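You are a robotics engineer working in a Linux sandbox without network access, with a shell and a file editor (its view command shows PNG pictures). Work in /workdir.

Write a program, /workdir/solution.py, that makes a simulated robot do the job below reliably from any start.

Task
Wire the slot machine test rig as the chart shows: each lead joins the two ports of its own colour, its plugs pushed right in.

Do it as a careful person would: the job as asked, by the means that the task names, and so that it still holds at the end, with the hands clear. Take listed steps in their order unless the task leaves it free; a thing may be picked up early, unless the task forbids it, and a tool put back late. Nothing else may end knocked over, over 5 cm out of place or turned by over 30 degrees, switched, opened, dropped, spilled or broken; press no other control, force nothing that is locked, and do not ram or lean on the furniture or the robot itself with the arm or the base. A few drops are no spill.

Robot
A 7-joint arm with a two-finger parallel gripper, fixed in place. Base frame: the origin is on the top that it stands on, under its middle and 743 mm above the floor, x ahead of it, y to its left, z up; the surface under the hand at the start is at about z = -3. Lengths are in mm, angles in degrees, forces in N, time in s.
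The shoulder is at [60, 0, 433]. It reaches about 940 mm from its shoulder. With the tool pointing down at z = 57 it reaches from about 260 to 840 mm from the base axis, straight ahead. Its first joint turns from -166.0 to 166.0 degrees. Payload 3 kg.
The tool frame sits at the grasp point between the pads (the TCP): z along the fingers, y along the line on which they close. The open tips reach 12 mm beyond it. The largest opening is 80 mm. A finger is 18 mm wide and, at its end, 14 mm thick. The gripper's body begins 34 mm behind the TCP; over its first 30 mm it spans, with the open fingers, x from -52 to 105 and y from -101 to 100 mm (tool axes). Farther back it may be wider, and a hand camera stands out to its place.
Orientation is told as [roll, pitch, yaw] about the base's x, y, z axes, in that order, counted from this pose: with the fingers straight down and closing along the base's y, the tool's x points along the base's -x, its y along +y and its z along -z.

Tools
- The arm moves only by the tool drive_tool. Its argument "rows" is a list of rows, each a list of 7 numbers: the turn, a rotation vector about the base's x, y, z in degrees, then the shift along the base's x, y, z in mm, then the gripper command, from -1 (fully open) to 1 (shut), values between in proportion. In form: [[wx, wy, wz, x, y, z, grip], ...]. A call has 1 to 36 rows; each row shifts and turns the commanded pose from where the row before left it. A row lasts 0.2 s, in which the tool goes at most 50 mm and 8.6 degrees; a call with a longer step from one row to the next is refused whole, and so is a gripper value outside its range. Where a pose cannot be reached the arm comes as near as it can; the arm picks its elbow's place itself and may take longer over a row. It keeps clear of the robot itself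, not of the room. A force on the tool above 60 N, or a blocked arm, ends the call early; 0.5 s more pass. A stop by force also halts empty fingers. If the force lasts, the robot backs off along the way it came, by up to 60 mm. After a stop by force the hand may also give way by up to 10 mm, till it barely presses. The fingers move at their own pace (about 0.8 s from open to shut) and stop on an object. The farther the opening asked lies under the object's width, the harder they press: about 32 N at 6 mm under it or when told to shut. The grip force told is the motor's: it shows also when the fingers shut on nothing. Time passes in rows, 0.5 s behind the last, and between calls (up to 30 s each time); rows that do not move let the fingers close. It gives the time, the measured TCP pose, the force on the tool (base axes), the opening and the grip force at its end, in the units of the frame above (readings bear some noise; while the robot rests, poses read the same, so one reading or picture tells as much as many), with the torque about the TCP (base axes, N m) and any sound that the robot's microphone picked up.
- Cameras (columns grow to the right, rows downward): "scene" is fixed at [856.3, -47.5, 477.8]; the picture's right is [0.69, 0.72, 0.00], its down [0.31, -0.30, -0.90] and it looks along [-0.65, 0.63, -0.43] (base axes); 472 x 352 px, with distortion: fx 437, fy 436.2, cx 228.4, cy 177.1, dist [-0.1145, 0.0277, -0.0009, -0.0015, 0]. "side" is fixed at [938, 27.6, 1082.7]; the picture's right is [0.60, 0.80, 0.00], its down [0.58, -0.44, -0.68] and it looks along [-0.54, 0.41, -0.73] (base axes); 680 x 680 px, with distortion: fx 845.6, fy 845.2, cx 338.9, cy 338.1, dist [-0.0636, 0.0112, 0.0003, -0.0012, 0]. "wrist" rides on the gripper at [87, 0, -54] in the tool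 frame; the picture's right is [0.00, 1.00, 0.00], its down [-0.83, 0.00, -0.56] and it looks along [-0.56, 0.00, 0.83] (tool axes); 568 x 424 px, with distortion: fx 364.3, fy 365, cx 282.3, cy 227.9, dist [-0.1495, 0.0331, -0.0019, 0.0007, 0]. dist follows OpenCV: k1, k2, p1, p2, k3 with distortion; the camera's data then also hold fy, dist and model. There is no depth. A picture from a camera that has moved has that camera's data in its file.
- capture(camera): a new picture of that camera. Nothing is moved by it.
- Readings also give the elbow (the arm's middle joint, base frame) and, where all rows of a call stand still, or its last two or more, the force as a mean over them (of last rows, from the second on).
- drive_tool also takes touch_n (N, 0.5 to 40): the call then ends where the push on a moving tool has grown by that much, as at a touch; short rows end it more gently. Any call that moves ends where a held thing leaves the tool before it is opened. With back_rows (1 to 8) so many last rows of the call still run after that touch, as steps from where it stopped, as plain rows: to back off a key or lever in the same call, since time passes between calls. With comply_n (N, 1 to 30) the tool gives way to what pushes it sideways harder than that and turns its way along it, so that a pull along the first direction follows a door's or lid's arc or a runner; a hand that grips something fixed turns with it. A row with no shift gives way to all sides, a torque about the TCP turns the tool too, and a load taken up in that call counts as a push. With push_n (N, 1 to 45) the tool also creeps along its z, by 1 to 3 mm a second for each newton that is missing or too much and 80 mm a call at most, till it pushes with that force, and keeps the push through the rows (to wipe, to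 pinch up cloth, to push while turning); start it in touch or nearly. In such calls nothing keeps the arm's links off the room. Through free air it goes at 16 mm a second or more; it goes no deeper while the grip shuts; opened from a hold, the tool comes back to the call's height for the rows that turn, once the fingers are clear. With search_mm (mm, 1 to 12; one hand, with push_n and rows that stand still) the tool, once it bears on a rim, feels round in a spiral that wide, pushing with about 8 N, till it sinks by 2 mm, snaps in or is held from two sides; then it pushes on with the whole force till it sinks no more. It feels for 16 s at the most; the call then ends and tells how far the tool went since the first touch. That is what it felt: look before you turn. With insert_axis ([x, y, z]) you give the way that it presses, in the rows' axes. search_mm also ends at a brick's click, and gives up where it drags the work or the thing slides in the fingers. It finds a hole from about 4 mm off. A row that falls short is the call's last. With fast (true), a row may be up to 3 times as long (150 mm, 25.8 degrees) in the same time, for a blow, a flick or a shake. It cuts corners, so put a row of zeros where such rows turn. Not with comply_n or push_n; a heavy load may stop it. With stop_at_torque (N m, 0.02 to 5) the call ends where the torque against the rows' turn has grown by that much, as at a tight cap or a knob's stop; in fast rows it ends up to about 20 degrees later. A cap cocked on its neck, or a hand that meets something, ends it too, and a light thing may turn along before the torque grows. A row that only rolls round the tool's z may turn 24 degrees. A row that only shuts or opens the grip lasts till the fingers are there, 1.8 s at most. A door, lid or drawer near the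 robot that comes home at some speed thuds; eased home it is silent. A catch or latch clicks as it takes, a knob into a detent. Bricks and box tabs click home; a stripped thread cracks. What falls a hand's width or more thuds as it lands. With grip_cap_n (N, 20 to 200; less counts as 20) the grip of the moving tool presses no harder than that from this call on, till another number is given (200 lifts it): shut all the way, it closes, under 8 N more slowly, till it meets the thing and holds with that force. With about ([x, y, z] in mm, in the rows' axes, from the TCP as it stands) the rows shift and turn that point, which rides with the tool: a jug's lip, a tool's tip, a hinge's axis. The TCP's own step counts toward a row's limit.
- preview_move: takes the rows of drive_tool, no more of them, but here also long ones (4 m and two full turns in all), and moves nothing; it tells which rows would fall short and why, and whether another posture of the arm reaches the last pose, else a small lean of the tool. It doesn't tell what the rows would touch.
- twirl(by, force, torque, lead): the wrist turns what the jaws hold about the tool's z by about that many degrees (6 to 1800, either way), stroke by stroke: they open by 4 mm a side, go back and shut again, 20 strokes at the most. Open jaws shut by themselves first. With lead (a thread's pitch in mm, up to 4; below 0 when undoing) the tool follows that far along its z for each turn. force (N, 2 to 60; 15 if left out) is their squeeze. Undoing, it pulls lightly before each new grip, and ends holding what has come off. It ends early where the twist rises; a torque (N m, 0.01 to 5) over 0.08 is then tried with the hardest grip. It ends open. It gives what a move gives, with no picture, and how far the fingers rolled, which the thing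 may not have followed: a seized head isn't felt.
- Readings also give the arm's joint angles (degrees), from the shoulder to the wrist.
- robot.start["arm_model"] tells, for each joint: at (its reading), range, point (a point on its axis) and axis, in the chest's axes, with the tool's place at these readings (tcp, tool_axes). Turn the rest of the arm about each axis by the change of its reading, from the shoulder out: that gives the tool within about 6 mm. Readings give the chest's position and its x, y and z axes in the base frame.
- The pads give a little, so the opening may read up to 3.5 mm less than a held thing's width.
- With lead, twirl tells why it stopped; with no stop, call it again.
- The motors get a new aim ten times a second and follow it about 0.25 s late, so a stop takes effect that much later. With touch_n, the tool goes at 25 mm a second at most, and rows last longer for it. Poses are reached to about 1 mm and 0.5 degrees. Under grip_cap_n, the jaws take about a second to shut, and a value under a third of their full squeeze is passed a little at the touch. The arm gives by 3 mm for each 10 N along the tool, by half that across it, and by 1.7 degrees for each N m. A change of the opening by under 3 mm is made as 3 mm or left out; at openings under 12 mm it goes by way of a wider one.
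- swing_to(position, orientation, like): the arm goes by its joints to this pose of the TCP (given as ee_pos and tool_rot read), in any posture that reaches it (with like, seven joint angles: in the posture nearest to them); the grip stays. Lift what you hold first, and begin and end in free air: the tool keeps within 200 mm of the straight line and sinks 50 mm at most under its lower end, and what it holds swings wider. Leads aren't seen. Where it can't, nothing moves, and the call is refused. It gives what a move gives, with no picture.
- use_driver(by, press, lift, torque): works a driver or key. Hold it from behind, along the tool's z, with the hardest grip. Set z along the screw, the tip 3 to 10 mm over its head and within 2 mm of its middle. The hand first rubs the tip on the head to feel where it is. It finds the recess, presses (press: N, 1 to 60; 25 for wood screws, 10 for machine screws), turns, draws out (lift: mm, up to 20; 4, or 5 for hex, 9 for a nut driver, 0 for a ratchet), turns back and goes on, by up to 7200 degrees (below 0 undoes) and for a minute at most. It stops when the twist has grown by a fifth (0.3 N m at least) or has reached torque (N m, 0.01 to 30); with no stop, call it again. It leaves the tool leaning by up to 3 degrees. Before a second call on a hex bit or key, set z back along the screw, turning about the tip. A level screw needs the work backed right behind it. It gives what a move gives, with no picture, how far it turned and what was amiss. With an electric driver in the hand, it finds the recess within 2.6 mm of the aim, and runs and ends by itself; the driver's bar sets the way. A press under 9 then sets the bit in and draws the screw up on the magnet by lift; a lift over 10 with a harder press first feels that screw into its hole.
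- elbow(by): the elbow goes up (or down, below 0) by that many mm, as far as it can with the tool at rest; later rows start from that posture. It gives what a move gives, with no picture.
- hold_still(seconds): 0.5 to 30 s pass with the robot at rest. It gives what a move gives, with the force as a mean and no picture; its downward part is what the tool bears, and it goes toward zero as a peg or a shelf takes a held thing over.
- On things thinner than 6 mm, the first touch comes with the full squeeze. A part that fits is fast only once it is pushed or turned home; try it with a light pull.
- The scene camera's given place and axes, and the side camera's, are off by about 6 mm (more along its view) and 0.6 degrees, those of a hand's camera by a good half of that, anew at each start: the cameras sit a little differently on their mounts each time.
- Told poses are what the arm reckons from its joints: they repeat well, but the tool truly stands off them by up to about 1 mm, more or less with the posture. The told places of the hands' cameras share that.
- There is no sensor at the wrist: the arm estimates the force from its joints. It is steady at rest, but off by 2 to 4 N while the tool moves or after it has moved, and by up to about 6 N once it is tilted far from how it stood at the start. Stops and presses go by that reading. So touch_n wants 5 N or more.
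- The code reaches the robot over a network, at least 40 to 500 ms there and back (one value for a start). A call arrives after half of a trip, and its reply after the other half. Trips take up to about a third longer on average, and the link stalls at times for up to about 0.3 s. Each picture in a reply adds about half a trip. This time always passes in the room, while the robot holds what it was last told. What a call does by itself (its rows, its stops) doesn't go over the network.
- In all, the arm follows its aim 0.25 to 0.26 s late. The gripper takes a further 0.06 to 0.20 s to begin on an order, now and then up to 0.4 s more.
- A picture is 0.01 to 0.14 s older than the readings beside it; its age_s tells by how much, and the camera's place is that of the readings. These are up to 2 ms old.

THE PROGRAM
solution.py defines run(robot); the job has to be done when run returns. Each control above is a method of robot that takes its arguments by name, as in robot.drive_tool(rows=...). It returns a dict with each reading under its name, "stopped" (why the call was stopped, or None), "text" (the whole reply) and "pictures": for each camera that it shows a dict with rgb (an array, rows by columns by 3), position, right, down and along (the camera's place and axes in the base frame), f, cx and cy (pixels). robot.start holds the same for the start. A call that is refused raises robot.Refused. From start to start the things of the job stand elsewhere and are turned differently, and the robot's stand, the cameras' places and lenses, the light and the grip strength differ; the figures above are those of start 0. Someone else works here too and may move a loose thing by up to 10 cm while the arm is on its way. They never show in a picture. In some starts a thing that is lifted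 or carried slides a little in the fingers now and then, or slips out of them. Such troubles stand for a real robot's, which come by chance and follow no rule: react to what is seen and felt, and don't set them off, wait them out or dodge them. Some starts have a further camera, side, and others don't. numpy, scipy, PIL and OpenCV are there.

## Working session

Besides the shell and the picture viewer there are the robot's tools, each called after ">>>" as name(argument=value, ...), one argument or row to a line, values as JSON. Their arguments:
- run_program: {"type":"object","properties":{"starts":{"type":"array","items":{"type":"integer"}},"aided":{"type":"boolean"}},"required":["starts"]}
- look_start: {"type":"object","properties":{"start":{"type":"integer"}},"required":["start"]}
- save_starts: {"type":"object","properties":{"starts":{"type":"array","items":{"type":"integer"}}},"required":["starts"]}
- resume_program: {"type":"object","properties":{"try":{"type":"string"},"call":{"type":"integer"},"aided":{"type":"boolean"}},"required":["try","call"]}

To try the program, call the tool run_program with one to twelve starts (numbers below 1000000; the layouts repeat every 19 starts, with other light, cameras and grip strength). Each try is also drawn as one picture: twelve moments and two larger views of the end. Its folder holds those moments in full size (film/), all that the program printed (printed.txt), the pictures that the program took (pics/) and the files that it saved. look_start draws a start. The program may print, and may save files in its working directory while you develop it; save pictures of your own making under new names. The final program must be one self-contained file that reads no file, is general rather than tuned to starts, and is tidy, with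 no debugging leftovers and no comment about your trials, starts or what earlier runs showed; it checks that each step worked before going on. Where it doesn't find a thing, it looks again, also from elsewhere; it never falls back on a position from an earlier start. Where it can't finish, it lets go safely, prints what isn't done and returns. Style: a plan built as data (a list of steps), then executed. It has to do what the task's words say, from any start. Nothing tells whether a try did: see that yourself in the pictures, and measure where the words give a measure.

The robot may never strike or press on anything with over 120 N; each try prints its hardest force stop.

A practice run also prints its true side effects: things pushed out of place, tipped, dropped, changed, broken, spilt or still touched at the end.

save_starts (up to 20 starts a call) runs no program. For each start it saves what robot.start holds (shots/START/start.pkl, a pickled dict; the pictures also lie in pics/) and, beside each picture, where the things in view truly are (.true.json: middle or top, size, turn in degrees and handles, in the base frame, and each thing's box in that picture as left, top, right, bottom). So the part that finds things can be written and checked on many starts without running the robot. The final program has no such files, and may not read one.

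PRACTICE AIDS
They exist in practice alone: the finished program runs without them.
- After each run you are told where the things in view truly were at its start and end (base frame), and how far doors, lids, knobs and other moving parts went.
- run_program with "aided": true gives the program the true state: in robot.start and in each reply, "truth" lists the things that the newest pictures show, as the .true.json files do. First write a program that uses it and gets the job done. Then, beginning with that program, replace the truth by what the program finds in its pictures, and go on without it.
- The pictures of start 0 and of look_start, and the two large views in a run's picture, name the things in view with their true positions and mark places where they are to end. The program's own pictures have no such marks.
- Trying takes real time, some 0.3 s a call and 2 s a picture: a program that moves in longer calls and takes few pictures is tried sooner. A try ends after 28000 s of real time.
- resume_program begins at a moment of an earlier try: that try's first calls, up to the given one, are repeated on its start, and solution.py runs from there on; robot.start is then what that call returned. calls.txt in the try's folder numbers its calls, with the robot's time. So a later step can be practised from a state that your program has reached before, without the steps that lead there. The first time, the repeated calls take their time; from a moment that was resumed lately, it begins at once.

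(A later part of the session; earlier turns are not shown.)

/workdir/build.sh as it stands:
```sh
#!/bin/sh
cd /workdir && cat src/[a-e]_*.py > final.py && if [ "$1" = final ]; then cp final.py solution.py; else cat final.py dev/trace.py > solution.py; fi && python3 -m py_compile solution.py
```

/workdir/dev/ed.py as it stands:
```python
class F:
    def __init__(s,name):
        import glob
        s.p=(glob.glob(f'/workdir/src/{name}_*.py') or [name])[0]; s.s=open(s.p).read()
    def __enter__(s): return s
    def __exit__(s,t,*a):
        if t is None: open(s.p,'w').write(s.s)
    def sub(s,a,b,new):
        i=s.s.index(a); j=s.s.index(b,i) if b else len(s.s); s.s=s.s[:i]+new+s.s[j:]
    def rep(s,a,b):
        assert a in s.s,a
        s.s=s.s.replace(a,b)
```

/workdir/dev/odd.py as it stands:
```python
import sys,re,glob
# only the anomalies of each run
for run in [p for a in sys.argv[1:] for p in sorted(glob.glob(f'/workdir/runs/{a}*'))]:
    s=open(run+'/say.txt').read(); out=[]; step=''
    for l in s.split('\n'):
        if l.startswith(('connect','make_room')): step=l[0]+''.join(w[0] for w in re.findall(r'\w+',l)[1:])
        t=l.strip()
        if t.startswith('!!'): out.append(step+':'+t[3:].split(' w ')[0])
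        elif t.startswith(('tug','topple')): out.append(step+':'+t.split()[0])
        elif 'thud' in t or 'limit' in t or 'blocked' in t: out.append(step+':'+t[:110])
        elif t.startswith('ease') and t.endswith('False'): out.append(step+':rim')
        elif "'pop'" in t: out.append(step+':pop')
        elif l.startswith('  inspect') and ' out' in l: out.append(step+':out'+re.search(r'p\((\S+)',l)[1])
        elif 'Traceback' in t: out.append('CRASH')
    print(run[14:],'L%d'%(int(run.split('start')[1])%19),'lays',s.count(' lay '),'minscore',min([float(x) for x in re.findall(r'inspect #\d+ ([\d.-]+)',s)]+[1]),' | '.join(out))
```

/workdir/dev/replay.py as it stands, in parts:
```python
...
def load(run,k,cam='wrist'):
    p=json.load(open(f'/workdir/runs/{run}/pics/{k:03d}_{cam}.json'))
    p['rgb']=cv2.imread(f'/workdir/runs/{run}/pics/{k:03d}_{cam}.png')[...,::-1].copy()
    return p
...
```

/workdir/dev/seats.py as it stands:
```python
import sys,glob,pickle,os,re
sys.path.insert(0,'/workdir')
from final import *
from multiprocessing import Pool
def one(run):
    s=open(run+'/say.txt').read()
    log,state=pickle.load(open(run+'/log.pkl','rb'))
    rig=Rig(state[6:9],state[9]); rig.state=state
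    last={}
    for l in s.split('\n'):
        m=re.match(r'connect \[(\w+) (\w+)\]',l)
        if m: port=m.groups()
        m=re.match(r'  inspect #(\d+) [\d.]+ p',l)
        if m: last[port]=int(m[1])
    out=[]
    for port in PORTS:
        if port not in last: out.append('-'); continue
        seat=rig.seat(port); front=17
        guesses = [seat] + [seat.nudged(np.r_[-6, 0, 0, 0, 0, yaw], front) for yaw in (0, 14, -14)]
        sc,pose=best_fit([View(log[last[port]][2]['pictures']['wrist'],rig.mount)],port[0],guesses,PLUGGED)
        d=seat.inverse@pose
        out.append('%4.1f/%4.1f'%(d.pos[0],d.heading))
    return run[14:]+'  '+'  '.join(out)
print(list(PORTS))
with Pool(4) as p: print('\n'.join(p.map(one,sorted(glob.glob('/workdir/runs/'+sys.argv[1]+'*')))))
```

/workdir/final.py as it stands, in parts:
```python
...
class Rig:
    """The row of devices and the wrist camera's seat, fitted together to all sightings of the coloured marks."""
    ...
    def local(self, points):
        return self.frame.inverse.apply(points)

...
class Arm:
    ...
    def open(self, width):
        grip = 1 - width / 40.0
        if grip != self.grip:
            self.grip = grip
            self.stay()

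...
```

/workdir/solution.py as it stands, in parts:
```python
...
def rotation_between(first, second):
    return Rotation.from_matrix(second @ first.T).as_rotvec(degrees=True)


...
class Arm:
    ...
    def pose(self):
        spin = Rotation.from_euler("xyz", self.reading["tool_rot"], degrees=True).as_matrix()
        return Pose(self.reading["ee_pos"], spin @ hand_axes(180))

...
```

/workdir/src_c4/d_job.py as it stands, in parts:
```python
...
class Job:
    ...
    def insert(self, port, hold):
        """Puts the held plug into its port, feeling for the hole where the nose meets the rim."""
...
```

View /tmp/a.png

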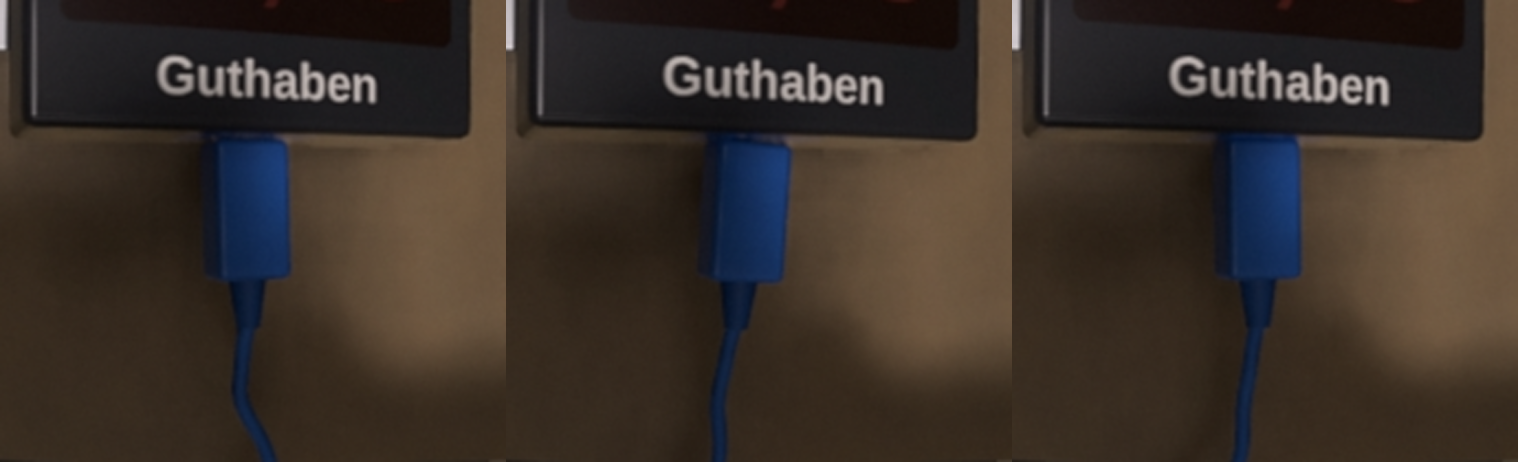

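>>> run_program(
  starts=[760000,760003,760006,760007,760008,760011,760014,760016],
)

```text
start 760000: the program ran to its end; ended at 811 s after 575 calls; force stops 0; side effects: none; picture: runs/067_start760000/film.png
truly, at the start (base frame, mm): red lead middle [325.0, 369.0, -1.0]; red plug middle [188.0, 472.0, 4.0], turned 111.0 degrees; red plug middle [281.0, 183.0, 4.0], turned 130.0 degrees; yellow lead middle [324.0, 387.0, 2.0]; yellow plug middle [266.0, 459.0, 5.0], turned 80.0 degrees; yellow plug middle [253.0, 305.0, 4.0], turned 122.0 degrees; green lead middle [225.0, 619.0, 0.0]; green plug middle [147.0, 573.0, 4.0], turned 82.0 degrees; green plug middle [168.0, 652.0, 4.0], turned 119.0 degrees; blue lead middle [229.0, 683.0, -1.0]; blue plug middle [193.0, 532.0, 4.0], turned 97.0 degrees; blue plug middle [75.0, 809.0, 4.0], turned 76.0 degrees; salami baguette middle [340.0, -95.0, 20.0], turned 108.0 degrees
truly, at the end (base frame, mm): red lead middle [267.0, 307.0, 8.0]; red plug middle [147.0, 446.0, 27.0], turned 103.0 degrees; red plug middle [220.0, 134.0, 27.0], turned 103.0 degrees; yellow lead middle [236.0, 348.0, 21.0]; yellow plug middle [157.0, 399.0, 27.0], turned 102.0 degrees; yellow plug middle [186.0, 270.0, 27.0], turned 103.0 degrees; green lead middle [173.0, 618.0, 21.0]; green plug middle [124.0, 539.0, 27.0], turned 103.0 degrees; green plug middle [93.0, 669.0, 27.0], turned 103.0 degrees; blue lead middle [180.0, 671.0, 9.0]; blue plug middle [136.0, 493.0, 27.0], turned 103.0 degrees; blue plug middle [64.0, 805.0, 27.0], turned 103.0 degrees; wiring chart middle [-211.0, 435.0, 130.0], turned 100.0 degrees
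All eight plugs are in.

start 760003: the program ran to its end; ended at 677 s after 505 calls; force stops 0; side effects: none; picture: runs/067_start760003/film.png
truly, at the start (base frame, mm): red lead middle [224.0, -477.0, -1.0]; red plug middle [336.0, -381.0, 4.0], turned 19.0 degrees; red plug middle [77.0, -369.0, 4.0], turned 16.0 degrees; yellow lead middle [233.0, -439.0, 0.0]; yellow plug middle [292.0, -369.0, 4.0], turned 1.0 degrees; yellow plug middle [157.0, -375.0, 4.0], turned 19.0 degrees; green lead middle [515.0, -475.0, 0.0]; green plug middle [448.0, -410.0, 4.0], turned 8.0 degrees; green plug middle [583.0, -404.0, 4.0], turned -11.0 degrees; blue lead middle [508.0, -507.0, 0.0]; blue plug middle [386.0, -377.0, 4.0], turned -13.0 degrees; blue plug middle [651.0, -446.0, 4.0], turned 6.0 degrees; wiring chart middle [588.0, -37.0, 130.0], turned -2.0 degrees
truly, at the end (base frame, mm): red lead middle [191.0, -370.0, 9.0]; red plug middle [368.0, -321.0, 27.0], turned -12.0 degrees; red plug middle [54.0, -255.0, 27.0], turned -12.0 degrees; yellow lead middle [243.0, -361.0, 21.0]; yellow plug middle [322.0, -310.0, 27.0], turned -12.0 degrees; yellow plug middle [192.0, -283.0, 27.0], turned -11.0 degrees; green lead middle [514.0, -417.0, 22.0]; green plug middle [462.0, -339.0, 27.0], turned -12.0 degrees; green plug middle [593.0, -367.0, 27.0], turned -12.0 degrees; blue lead middle [558.0, -449.0, 9.0]; blue plug middle [415.0, -332.0, 27.0], turned -12.0 degrees; blue plug middle [729.0, -398.0, 27.0], turned -12.0 degrees; wiring chart middle [588.0, -37.0, 130.0], turned -2.0 degrees
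All eight plugs are in.

start 760006: the program ran to its end; ended at 652 s after 509 calls; force stops 0; side effects: none; picture: runs/067_start760006/film.png
truly, at the start (base frame, mm): red lead middle [517.0, 480.0, -7.0]; red plug middle [334.0, 442.0, -2.0], turned 131.0 degrees; red plug middle [588.0, 355.0, -2.0], turned 129.0 degrees; yellow lead middle [498.0, 422.0, -6.0]; yellow plug middle [413.0, 415.0, -2.0], turned 145.0 degrees; yellow plug middle [494.0, 327.0, -2.0], turned 139.0 degrees; green lead middle [143.0, 397.0, -6.0]; green plug middle [234.0, 365.0, -2.0], turned -142.0 degrees; green plug middle [68.0, 313.0, -2.0], turned 143.0 degrees; blue lead middle [95.0, 461.0, -7.0]; blue plug middle [242.0, 418.0, -2.0], turned 145.0 degrees; blue plug middle [-53.0, 348.0, -2.0], turned -168.0 degrees
truly, at the end (base frame, mm): red lead middle [468.0, 390.0, 2.0]; red plug middle [326.0, 290.0, 20.0], turned -173.0 degrees; red plug middle [645.0, 329.0, 21.0], turned -173.0 degrees; yellow lead middle [433.0, 367.0, 14.0]; yellow plug middle [374.0, 294.0, 21.0], turned -173.0 degrees; yellow plug middle [506.0, 310.0, 21.0], turned -173.0 degrees; green lead middle [160.0, 334.0, 12.0]; green plug middle [231.0, 277.0, 21.0], turned -172.0 degrees; green plug middle [99.0, 261.0, 21.0], turned -173.0 degrees; blue lead middle [100.0, 351.0, 1.0]; blue plug middle [279.0, 284.0, 20.0], turned -173.0 degrees; blue plug middle [-40.0, 245.0, 21.0], turned -173.0 degrees; wiring chart middle [433.0, -33.0, 123.0], turned -167.0 degrees
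truly, parts that move: white pizza box inner wall turns from 90 (shut) to 0 (open) degrees: 0 at the start, 0 to 0 on the way, 0 at the end
All eight plugs are in.

start 760007: the program ran to its end; ended at 566 s after 467 calls; force stops 0; side effects: none; picture: runs/067_start760007/film.png
truly, at the start (base frame, mm): red lead middle [281.0, -389.0, 0.0]; red plug middle [388.0, -282.0, 5.0], turned 30.0 degrees; red plug middle [87.0, -330.0, 5.0], turned 37.0 degrees; yellow lead middle [243.0, -366.0, 0.0]; yellow plug middle [300.0, -294.0, 5.0], turned -5.0 degrees; yellow plug middle [196.0, -299.0, 5.0], turned -8.0 degrees; green lead middle [615.0, -255.0, 0.0]; green plug middle [537.0, -243.0, 5.0], turned 33.0 degrees; green plug middle [592.0, -177.0, 5.0], turned 64.0 degrees; blue lead middle [610.0, -302.0, 0.0]; blue plug middle [484.0, -221.0, 5.0], turned -12.0 degrees; blue plug middle [748.0, -180.0, 5.0], turned -20.0 degrees
truly, at the end (base frame, mm): red lead middle [241.0, -303.0, 8.0]; red plug middle [392.0, -199.0, 27.0], turned 7.0 degrees; red plug middle [73.0, -237.0, 27.0], turned 7.0 degrees; yellow lead middle [286.0, -276.0, 19.0]; yellow plug middle [344.0, -203.0, 27.0], turned 7.0 degrees; yellow plug middle [212.0, -219.0, 27.0], turned 7.0 degrees; green lead middle [560.0, -243.0, 21.0]; green plug middle [487.0, -186.0, 27.0], turned 7.0 degrees; green plug middle [619.0, -170.0, 28.0], turned 7.0 degrees; blue lead middle [612.0, -257.0, 9.0]; blue plug middle [439.0, -193.0, 27.0], turned 7.0 degrees; blue plug middle [758.0, -155.0, 28.0], turned 7.0 degrees; wiring chart middle [460.0, 128.0, 130.0], turned 13.0 degrees
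truly, parts that move: white pizza box inner wall turns from 90 (shut) to 0 (open) degrees: 0 at the start, 0 to 0 on the way, 0 at the end
All eight plugs are in.

start 760008: the program ran to its end; ended at 690 s after 489 calls; force stops 0; side effects: none; picture: runs/067_start760008/film.png
truly, at the start (base frame, mm): red lead middle [201.0, -455.0, -3.0]; red plug middle [356.0, -398.0, 3.0], turned -4.0 degrees; red plug middle [60.0, -324.0, 3.0], turned 27.0 degrees; yellow lead middle [255.0, -468.0, -1.0]; yellow plug middle [313.0, -390.0, 3.0], turned -15.0 degrees; yellow plug middle [196.0, -406.0, 3.0], turned 10.0 degrees; green lead middle [497.0, -414.0, -1.0]; green plug middle [477.0, -321.0, 3.0], turned -24.0 degrees; green plug middle [587.0, -388.0, 3.0], turned -38.0 degrees; blue lead middle [509.0, -504.0, -3.0]; blue plug middle [380.0, -364.0, 3.0], turned 2.0 degrees; blue plug middle [662.0, -454.0, 3.0], turned -7.0 degrees
truly, at the end (base frame, mm): red lead middle [206.0, -349.0, 6.0]; red plug middle [383.0, -294.0, 26.0], turned -8.0 degrees; red plug middle [65.0, -248.0, 25.0], turned -8.0 degrees; yellow lead middle [260.0, -341.0, 19.0]; yellow plug middle [335.0, -285.0, 26.0], turned -9.0 degrees; yellow plug middle [204.0, -266.0, 26.0], turned -8.0 degrees; green lead middle [535.0, -380.0, 21.0]; green plug middle [478.0, -306.0, 26.0], turned -8.0 degrees; green plug middle [610.0, -325.0, 26.0], turned -8.0 degrees; blue lead middle [580.0, -408.0, 7.0]; blue plug middle [430.0, -301.0, 26.0], turned -8.0 degrees; blue plug middle [748.0, -346.0, 26.0], turned -8.0 degrees; wiring chart middle [470.0, -49.0, 129.0], turned -6.0 degrees
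All eight plugs are in.

start 760011: the program ran to its end; ended at 560 s after 479 calls; force stops 0; side effects: none; picture: runs/067_start760011/film.png
truly, at the start (base frame, mm): red lead middle [321.0, -408.0, -5.0]; red plug middle [447.0, -276.0, 0.0], turned 12.0 degrees; red plug middle [141.0, -361.0, 0.0], turned 25.0 degrees; yellow lead middle [312.0, -375.0, -4.0]; yellow plug middle [376.0, -334.0, 0.0], turned -15.0 degrees; yellow plug middle [268.0, -286.0, 0.0], turned 28.0 degrees; green lead middle [612.0, -324.0, -4.0]; green plug middle [575.0, -239.0, 0.0], turned -15.0 degrees; green plug middle [697.0, -281.0, 0.0], turned -28.0 degrees; blue lead middle [693.0, -378.0, -6.0]; blue plug middle [509.0, -335.0, 0.0], turned 47.0 degrees; blue plug middle [774.0, -244.0, 0.0], turned 32.0 degrees
truly, at the end (base frame, mm): red lead middle [280.0, -306.0, 4.0]; red plug middle [436.0, -210.0, 22.0], turned 4.0 degrees; red plug middle [115.0, -232.0, 23.0], turned 4.0 degrees; yellow lead middle [326.0, -282.0, 13.0]; yellow plug middle [387.0, -212.0, 22.0], turned 3.0 degrees; yellow plug middle [254.0, -221.0, 23.0], turned 3.0 degrees; green lead middle [603.0, -263.0, 16.0]; green plug middle [531.0, -202.0, 22.0], turned 5.0 degrees; green plug middle [664.0, -192.0, 23.0], turned 4.0 degrees; blue lead middle [647.0, -280.0, 4.0]; blue plug middle [484.0, -207.0, 23.0], turned 4.0 degrees; blue plug middle [803.0, -185.0, 23.0], turned 4.0 degrees; wiring chart middle [514.0, 110.0, 125.0], turned 9.0 degrees
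truly, parts that move: white pizza box inner wall turns from 90 (shut) to 0 (open) degrees: 0 at the start, 0 to 0 on the way, 0 at the end
All eight plugs are in.

start 760014: the program ran to its end; ended at 575 s after 481 calls; force stops 0; side effects: none; picture: runs/067_start760014/film.png
truly, at the start (base frame, mm): red lead middle [461.0, 210.0, -7.0]; red plug middle [389.0, 376.0, 3.0], turned 79.0 degrees; red plug middle [348.0, 63.0, 3.0], turned 92.0 degrees; yellow lead middle [383.0, 269.0, -2.0]; yellow plug middle [325.0, 302.0, 3.0], turned 130.0 degrees; yellow plug middle [320.0, 238.0, 3.0], turned 52.0 degrees; green lead middle [431.0, 630.0, -1.0]; green plug middle [406.0, 532.0, 3.0], turned 142.0 degrees; green plug middle [348.0, 643.0, 3.0], turned 122.0 degrees; blue lead middle [441.0, 525.0, -1.0]; blue plug middle [322.0, 413.0, 3.0], turned 35.0 degrees; blue plug middle [397.0, 723.0, 3.0], turned 33.0 degrees; wiring chart middle [16.0, 554.0, 128.0], turned 85.0 degrees
truly, at the end (base frame, mm): red lead middle [344.0, 228.0, 6.0]; red plug middle [272.0, 396.0, 24.0], turned 85.0 degrees; red plug middle [245.0, 76.0, 26.0], turned 85.0 degrees; yellow lead middle [326.0, 276.0, 17.0]; yellow plug middle [266.0, 349.0, 25.0], turned 85.0 degrees; yellow plug middle [255.0, 216.0, 26.0], turned 85.0 degrees; green lead middle [349.0, 553.0, 19.0]; green plug middle [278.0, 492.0, 25.0], turned 85.0 degrees; green plug middle [289.0, 625.0, 26.0], turned 85.0 degrees; blue lead middle [382.0, 610.0, 8.0]; blue plug middle [276.0, 444.0, 25.0], turned 85.0 degrees; blue plug middle [303.0, 763.0, 25.0], turned 84.0 degrees; wiring chart middle [16.0, 554.0, 128.0], turned 85.0 degrees
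truly, parts that move: white pizza box inner wall turns from 90 (shut) to 0 (open) degrees: 0 at the start, 0 to 0 on the way, 0 at the end
All eight plugs are in.

start 760016: the program ran to its end; ended at 771 s after 557 calls; force stops 0; side effects: none; picture: runs/067_start760016/film.png
truly, at the start (base frame, mm): red lead middle [213.0, -480.0, -18.0]; red plug middle [408.0, -433.0, 1.0], turned -38.0 degrees; red plug middle [85.0, -369.0, 1.0], turned -20.0 degrees; yellow lead middle [253.0, -406.0, -3.0]; yellow plug middle [340.0, -397.0, 1.0], turned -47.0 degrees; yellow plug middle [274.0, -324.0, 1.0], turned -53.0 degrees; green lead middle [564.0, -422.0, -3.0]; green plug middle [511.0, -346.0, 1.0], turned -4.0 degrees; green plug middle [639.0, -363.0, 1.0], turned -17.0 degrees; blue lead middle [561.0, -378.0, 0.0]; blue plug middle [400.0, -291.0, 1.0], turned 6.0 degrees; blue plug middle [713.0, -310.0, 1.0], turned 14.0 degrees; wiring chart middle [468.0, 50.0, 127.0], turned -13.0 degrees
truly, at the end (base frame, mm): red lead middle [262.0, -344.0, 6.0]; red plug middle [424.0, -263.0, 24.0], turned -2.0 degrees; red plug middle [103.0, -252.0, 24.0], turned -2.0 degrees; yellow lead middle [307.0, -323.0, 18.0]; yellow plug middle [376.0, -260.0, 24.0], turned -2.0 degrees; yellow plug middle [243.0, -255.0, 24.0], turned -2.0 degrees; green lead middle [584.0, -333.0, 18.0]; green plug middle [520.0, -265.0, 24.0], turned -2.0 degrees; green plug middle [653.0, -270.0, 24.0], turned -2.0 degrees; blue lead middle [625.0, -327.0, 8.0]; blue plug middle [472.0, -265.0, 24.0], turned -2.0 degrees; blue plug middle [792.0, -277.0, 24.0], turned -4.0 degrees; wiring chart middle [468.0, 50.0, 127.0], turned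 -13.0 degrees
truly, parts that move: white pizza box inner wall turns from 90 (shut) to 0 (open) degrees: 0 at the start, 0 to 0 on the way, 0 at the end
All eight plugs are in.
```

```bash
cd /workdir && python3 dev/odd.py 067 | cut -c1-500; python3 dev/seats.py 067
```

```text
067_start760000 L0 lays 3 minscore 0.64 cbu:lay #74 the plug caught on something or slipped out
067_start760003 L3 lays 1 minscore 0.56 
067_start760006 L6 lays 1 minscore 0.12 cbu:pop | cbu:connect #416 the plug is not right in
067_start760007 L7 lays 2 minscore 0.56 
067_start760008 L8 lays 0 minscore 0.57 cyu:out-1.9
067_start760011 L11 lays 1 minscore 0.62 
067_start760014 L14 lays 1 minscore 0.68 
067_start760016 L16 lays 5 minscore 0.62 cbh:lay #292 the plug caught on something or slipped out | cbh:lay #325 the plug caught on something or slipped out | cbh:tug | cbh:tug #337 the cable cannot be taken
[('yellow', 'hub'), ('red', 'hub'), ('blue', 'hub'), ('green', 'hub'), ('red', 'unit'), ('yellow', 'unit'), ('green', 'unit'), ('blue', 'unit')]
067_start760000  -0.3/-1.5   0.2/-0.1   0.2/-0.1  -0.1/-0.1   0.5/-0.0   1.7/ 0.1   0.4/-0.1   1.3/-1.1
067_start760003   0.6/-0.3   0.2/-0.0   0.4/ 0.2   0.4/ 0.4   0.4/ 0.0   2.1/ 0.9   2.0/-0.3   1.8/-0.9
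067_start760006   0.3/-0.2   0.3/ 0.0   0.8/-0.6   0.4/ 0.8   0.2/-0.0   1.3/ 0.0   2.2/-0.4   1.4/-0.8
067_start760007  -0.3/-0.1   0.6/-0.1   0.6/ 0.1  -0.2/ 0.2   0.3/ 0.1   1.8/-0.4   2.4/-0.1   1.6/-0.1
067_start760008   0.4/-0.5   0.4/ 0.1   0.6/ 0.1   0.5/ 0.3   0.3/ 0.0   1.1/-0.3  -0.2/-0.0   1.8/-0.4
067_start760011  -0.3/-1.0  -0.1/ 0.1   0.3/-0.2  -0.6/ 0.5   0.8/ 0.1   1.7/-1.1   0.7/-0.4  -0.5/-0.1
067_start760014   0.3/ 0.1  -0.0/-0.1   0.3/-0.1  -0.1/ 0.3  -0.2/ 0.2   0.8/ 0.3   0.7/-0.1   1.0/-1.6
067_start760016   0.1/-0.1  -0.1/ 0.2   0.1/ 0.0  -0.3/ 0.5  -0.2/ 0.1   1.6/-0.3   2.3/ 0.1   0.3/-2.7
```

```bash
cd /workdir && python3 dev/brief.py 067_start760016 | grep '^\[blue hub\] |' | cut -c1-600; python3 dev/brief.py 067_start760006 | grep '^\[blue unit\] |' | cut -c1-800; python3 dev/brief.py 067_start760000 | grep '^\[blue unit\] |' | cut -c1-400
```

```text
[blue hub] | to(9 -80 h0) | pick (-17 -28 h54) G(6,-9,0,-14,0,0) | lay | #292 t405 [-8.2 -36.8 54.6] F [-1 0 -2] w 3.8 {'touch_n': 14} in row 9: the held thing left the tool; the commanded pose is now t | !! lay #292 the plug caught on something or slipped out w 3.8 s0.92
[blue hub] | haul [blue hub] | to(9 -80 h0) | pick (5 -26 h38) G(6,-12,0,-4,0,0) ref x-0.4 s0.00 | lay | #325 t453 [6.1 -30.7 40.3] F [1 -0 -2] w 3.8 {'touch_n': 14} in row 6: the held thing left the tool; the commanded pose is now t | !! lay #325 the plug caught on something or slipped out w 3.8 s0.00
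[blue hub] | shift [None None] | tug [blue hub] arr Overview | !! tug #337 the cable cannot be taken w 44.0 s1.00
[blue hub] | haul [blue hub] | to(9 -80 h0) | pick (8 -26 h36) G(6,-9,0,-4,0,0) ref x-0.4 s0.00 | lay | shed #372 s0.12 | pick (12 -81 h29) G(22,0,0,-4,0,0) | hold #390 [0 -0.4 0] w 18.4 s0.83 | ease 7:5.9 | push snap@10 | inspect #411 1.00 p(0.0 0.0 0.2)
[blue unit] | pick (344 -120 h3) G(22,0,0,-4,0,0) | hold #373 [0 0.2 0] w 18.5 s0.73 | ease 8:6.2 | #400 t539 [345.8 -57 41.3] F [-1 0 -0] w 18.5 {} {'heard': 'pop'} | push snap@16 | inspect #416 0.14 p(-15.2 -1.0 -0.0) [-0 -0 18] None | !! #416 the plug is not right in w 44.5 s0.14
[blue unit] | inspect #430 0.12 p(-14.9 -5.8 0.0) [0 -0 -14] None | haul [blue unit] | pick (350 -54 h7) G(30,0,0,-4,0,0) ref x0.0 s0.46 | hold #458 [0 0.4 2.9] w 18.5 s0.74 | ease 8:6.2 | push snap@13 | inspect #480 0.66 p(1.4 -0.1 0.2)
[blue unit] | to(227 -80 h0) | pick (347 -29 h-27) G(14,-16,0,-12,0,24) ref x-0.3 s0.00 | lay | #74 t100 [337.1 -38.5 31.7] F [0 1 -1] w 0.0 {'touch_n': 14} in row 4: the held thing left the tool; the commanded pose is now t | !! lay #74 the plug caught on something or slipped out w 0.0 s0.00
[blue unit] | haul [blue unit] | to(39 -95 h0) | pick (49 -81 h-6) G(22,0,0,-4,0,0) | lay | shed #117 s0.24 | pick (212 -99 h12) G(22,0,0,-4,0,0) | hold #141 [0 0 0] w 18.3 s0.87 | ease 3:6.1 | inspect #161 0.91 p(-5.7 -3.0 -0.3) [-0 -2 8] out | take P(27 -22 h8) R(-16,0) | out 7.9 7.9 | hold #185 [0 -0.8 0.1] w 7.9 s0.74 [0 0.3 1.8] w0 7.9 | ease 3:6.3 | push snap@7 | inspect #205 0.67 p(-0.2 0.2
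```

```bash
cd /workdir && python3 - <<'E'
import pickle,numpy as np,sys
from final import *
np.set_printoptions(precision=1,suppress=True,linewidth=200)
log,state=pickle.load(open('runs/067_start760006/log.pkl','rb'))
rig=Rig(state[6:9],state[9]); rig.state=state
for k in range(386,404):
    n,kw,r=log[k]
    if n!='drive_tool': print(k,n); continue
    rows=np.array(kw['rows']); s=rows.sum(0)
    print(k,'t%.1f'%r['clock'],len(rows),s[:3]@rig.frame.axes,s[3:6]@rig.frame.axes,'->',rig.local(r['ee_pos']),'F',np.array(r['wrist_force'])@rig.frame.axes,np.array(r['joint angles']).round().astype(int),r.get('heard',''),(r['stopped'] or '')[:40])
print(log[400][2]['text'][:600])
E
```

```text
386 t524.5 1 [ 0.2 -0.   0.3] [ 0.4  4.  -0.8] -> [345.  -26.9  40.5] F [-2.3 -4.7  3.2] [113  34   1 154  24  14  -7]  
387 t525.5 1 [ 0.4 -0.1  0.2] [-0.1  3.9  0.1] -> [344.9 -26.8  40.6] F [-1.1 -4.2 -8.1] [113  34   1 154  24  14  -7]  
388 t526.4 1 [ 0.3 -0.1  0.2] [-0.   3.9 -0.9] -> [344.9 -26.6  40.5] F [-2.7 -4.2  7.6] [113  34   1 154  24  14  -7]  
389 t527.4 1 [ 0.3 -0.1  0.2] [-0.2  3.9  0.5] -> [344.9 -26.5  40.7] F [-0.5 -2.9 -2.7] [113  34   1 154  24  14  -7]  
390 t528.3 1 [ 0.2 -0.1  0.2] [ 0.   4.  -0.4] -> [344.9 -26.4  40.8] F [-1.8 -4.7  4.7] [113  34   1 154  24  14  -7]  
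391 t529.2 1 [ 0.2 -0.1  0.2] [-0.1  4.   0.3] -> [345.1 -26.2  40.9] F [-2.6 -4.2  8.6] [113  34   1 154  24  14  -7]  
392 t530.2 1 [ 0.2 -0.1  0.2] [-0.1  4.   0.7] -> [344.9 -26.2  40.5] F [-2.2 -4.8  9.1] [113  34   1 154  24  14  -7]  
393 t531.1 1 [ 0.2 -0.1  0.2] [-0.1  4.   0.7] -> [345.  -26.1  40.3] F [-1.  -4.4 -6.9] [113  34   1 154  24  14  -7]  
394 t532.0 1 [ 0.2 -0.1  0.2] [-0.   4.  -0.7] -> [345.  -26.   40.1] F [-2.  -2.7  6.1] [113  34   1 154  24  14  -7]  
395 t533.0 1 [ 0.2 -0.1  0.2] [-0.1  4.   0.4] -> [345.  -26.   40.1] F [-2.7 -5.   6.1] [113  34   1 154  24  13  -7]  
396 t533.9 1 [ 2.3 -0.1  0.2] [-0.2  3.6 -0.5] -> [345.  -25.5  39.3] F [ 0.4 -9.9 -5.3] [113  35   1 153  23  16  -7]  
397 t534.8 1 [ 1.   0.  -0.1] [ 0.   3.8 -1. ] -> [344.9 -23.8  38.8] F [ -2.2 -13.1  -4.2] [113  35   0 153  23  17  -7]  
398 t536.3 1 [-1.9  0.   1.5] [0.5 4.3 0.5] -> [345.6 -20.6  40. ] F [ -5.7 -15.8  -3.6] [101  35   7 155   0  12  10] snap 
399 t537.3 1 [-0.2  0.2  0.7] [-0.2  4.  -0.3] -> [345.5 -20.3  40.2] F [ -4.4 -24.9  -2.4] [101  35   6 156  -3  11  12]  
400 t539.0 5 [-4.1  0.3 -2.9] [  0.5 -48.    2.3] -> [345.8 -57.   41.3] F [-0.9  0.4 -0.4] [101  35   6 152  -3  12  13] pop 
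401 t540.6 1 [0. 0. 0.] [0. 0. 0.] -> [345.7 -56.8  41.3] F [-0.8  0.4 -0.3] [101  35   6 152  -3  12  13]  
402 t541.8 2 [0. 0. 0.] [ 0.  0. 10.] -> [345.5 -56.8  50.9] F [ 0.   0.1 -0.3] [101  33   6 153  -3  13  13]  
403 t543.0 1 [0. 0. 0.] [0. 0. 0.] -> [345.5 -56.8  50.8] F [ 0.2  0.2 -0.2] [101  33   6 153  -3  13  13]  
clock: 539.0
ee_pos: [-45.8, 284.5, 31.8]
tool_rot: [-0.8, 18.9, 95.8]
wrist_force: [0.9, -0.3, -0.4]
torque: [-0.15, -0.03, 0.03]
gripper_width: 18.5
gripper_force: 21.8
joint angles: [101.3, 34.7, 5.6, 151.9, -2.7, 12.3, 13.2]
elbow: [4.1, 241.0, 645.8]
joints allow a turn about the tool's z of: [50.0, -40.0]
chest position: [0.1, -0.1, 433.0]
chest axes: [[1.0, 0.0, 0.0], [0.0, 1.0, 0.0], [0.0, 0.0, 1.0]]
heard: pop
```

```bash
cd /workdir && cat > /tmp/rel.py <<'E'
import pickle,numpy as np,glob,sys
sys.path.insert(0,'/workdir')
from final import *
np.set_printoptions(precision=1,suppress=True,linewidth=200)
D=[]
for run in sorted(glob.glob('runs/06[367]_*')):
    log,state=pickle.load(open(run+'/log.pkl','rb'))
    rig=Rig(state[6:9],state[9]); rig.state=state
    for k in range(2,len(log)):
        n,kw,r=log[k]
        if n=='drive_tool' and len(kw['rows'])==5 and 'touch_n' not in kw and log[k-1][0]=='drive_tool' and len(log[k-1][1]['rows'])==1 and kw['rows'][0] is kw['rows'][1]:
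            p=log[k-1][2]; s=np.array(kw['rows']).sum(0)/0.95
            D.append((np.linalg.norm(p['wrist_force']),np.linalg.norm(s[3:6]),np.linalg.norm(s[:3]),(np.array(r['ee_pos'])-p['ee_pos'])@rig.inward,-np.array(r['wrist_force'])@rig.inward))
D=np.array(D); print(len(D))
for a,b in ((0,5),(5,10),(10,15),(15,22),(22,27),(27,35),(35,45),(45,70)):
    m=(D[:,0]>=a)&(D[:,0]<b)
    print(a,b,m.sum(),*[np.percentile(D[m,j],[0,50,95,100]) for j in (1,2,3,4)])
e=D[:,1]-0.45*D[:,0]; print(np.sort(e)[-8:])
E
python3 /tmp/rel.py
```

```text
521
0 5 90 [0.1 0.9 1.7 2.1] [0.1 0.3 0.5 0.7] [-0.2  0.   0.4  1. ] [-2.4  1.6  3.8  4.9]
5 10 118 [0.1 1.9 4.1 8.3] [0.1 0.4 0.8 1.5] [-3.1  0.   0.3  1.5] [-4.2  3.1  5.5  6.2]
10 15 48 [0.7 4.8 6.9 7.7] [0.1 0.6 0.9 1.1] [-0.1  0.   1.1  1.7] [-1.5  3.5  6.9  8.1]
15 22 35 [ 1.5  9.  11.5 12.8] [0.2 0.9 1.5 1.6] [-0.1  0.   1.1  1.2] [-1.7  3.6  7.   7.5]
22 27 148 [ 8.1 11.3 14.6 50.6] [0.5 1.1 1.6 5.3] [-36.7   0.    0.1   1.5] [-2.4  3.8  6.8  8.2]
27 35 64 [ 9.8 13.5 18.2 20.5] [0.7 1.4 2.  2.2] [-0.1  0.   0.7  1.1] [-1.8  3.4  6.3  7.4]
35 45 14 [17.6 20.8 24.  24.1] [1.1 1.7 2.4 2.7] [-0.1  0.   0.5  1.2] [0.1 5.6 9.5 9.8]
45 70 4 [17.8 21.8 23.3 23.4] [1.3 2.4 2.7 2.7] [0.  0.  0.1 0.1] [2.4 5.7 8.8 9.1]
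[ 4.5  4.7  4.7  5.2  5.3  5.4  7.3 39.2]
```

```bash
cd /workdir && PYTHONPATH=dev python3 - <<'E'
from ed import F
with F('c') as f:
    f.rep('''        """Takes the aim back to where the tool is."""
        if self.aim:
            row = np.r_[rotation_between(self.aim.axes, self.pose.axes), self.pose.pos - self.aim.pos]
''','''        """Takes the aim back to where the tool is. Where rows have fallen short, the force tells how far that is."""
        if self.aim:
            shift = self.pose.pos - self.aim.pos
            if np.linalg.norm(shift) > GIVE * np.linalg.norm(self.force) + 6:
                shift = GIVE * self.force
            row = np.r_[rotation_between(self.aim.axes, self.pose.axes), shift]
''')
    f.rep('''GAPE = 27.0
''','''GAPE = 27.0
GIVE = 0.45    # the aim runs this far ahead of the tool for each newton of a push
''')
E
./build.sh final; awk 'length>120' solution.py | wc -l; grep -nE '_say|_note|pickle|open\("|truth' solution.py; python3 -m pyflakes solution.py 2>&1 | head; cp -r src src_c9
```

```text
0
python3.13: No module named pyflakes
```

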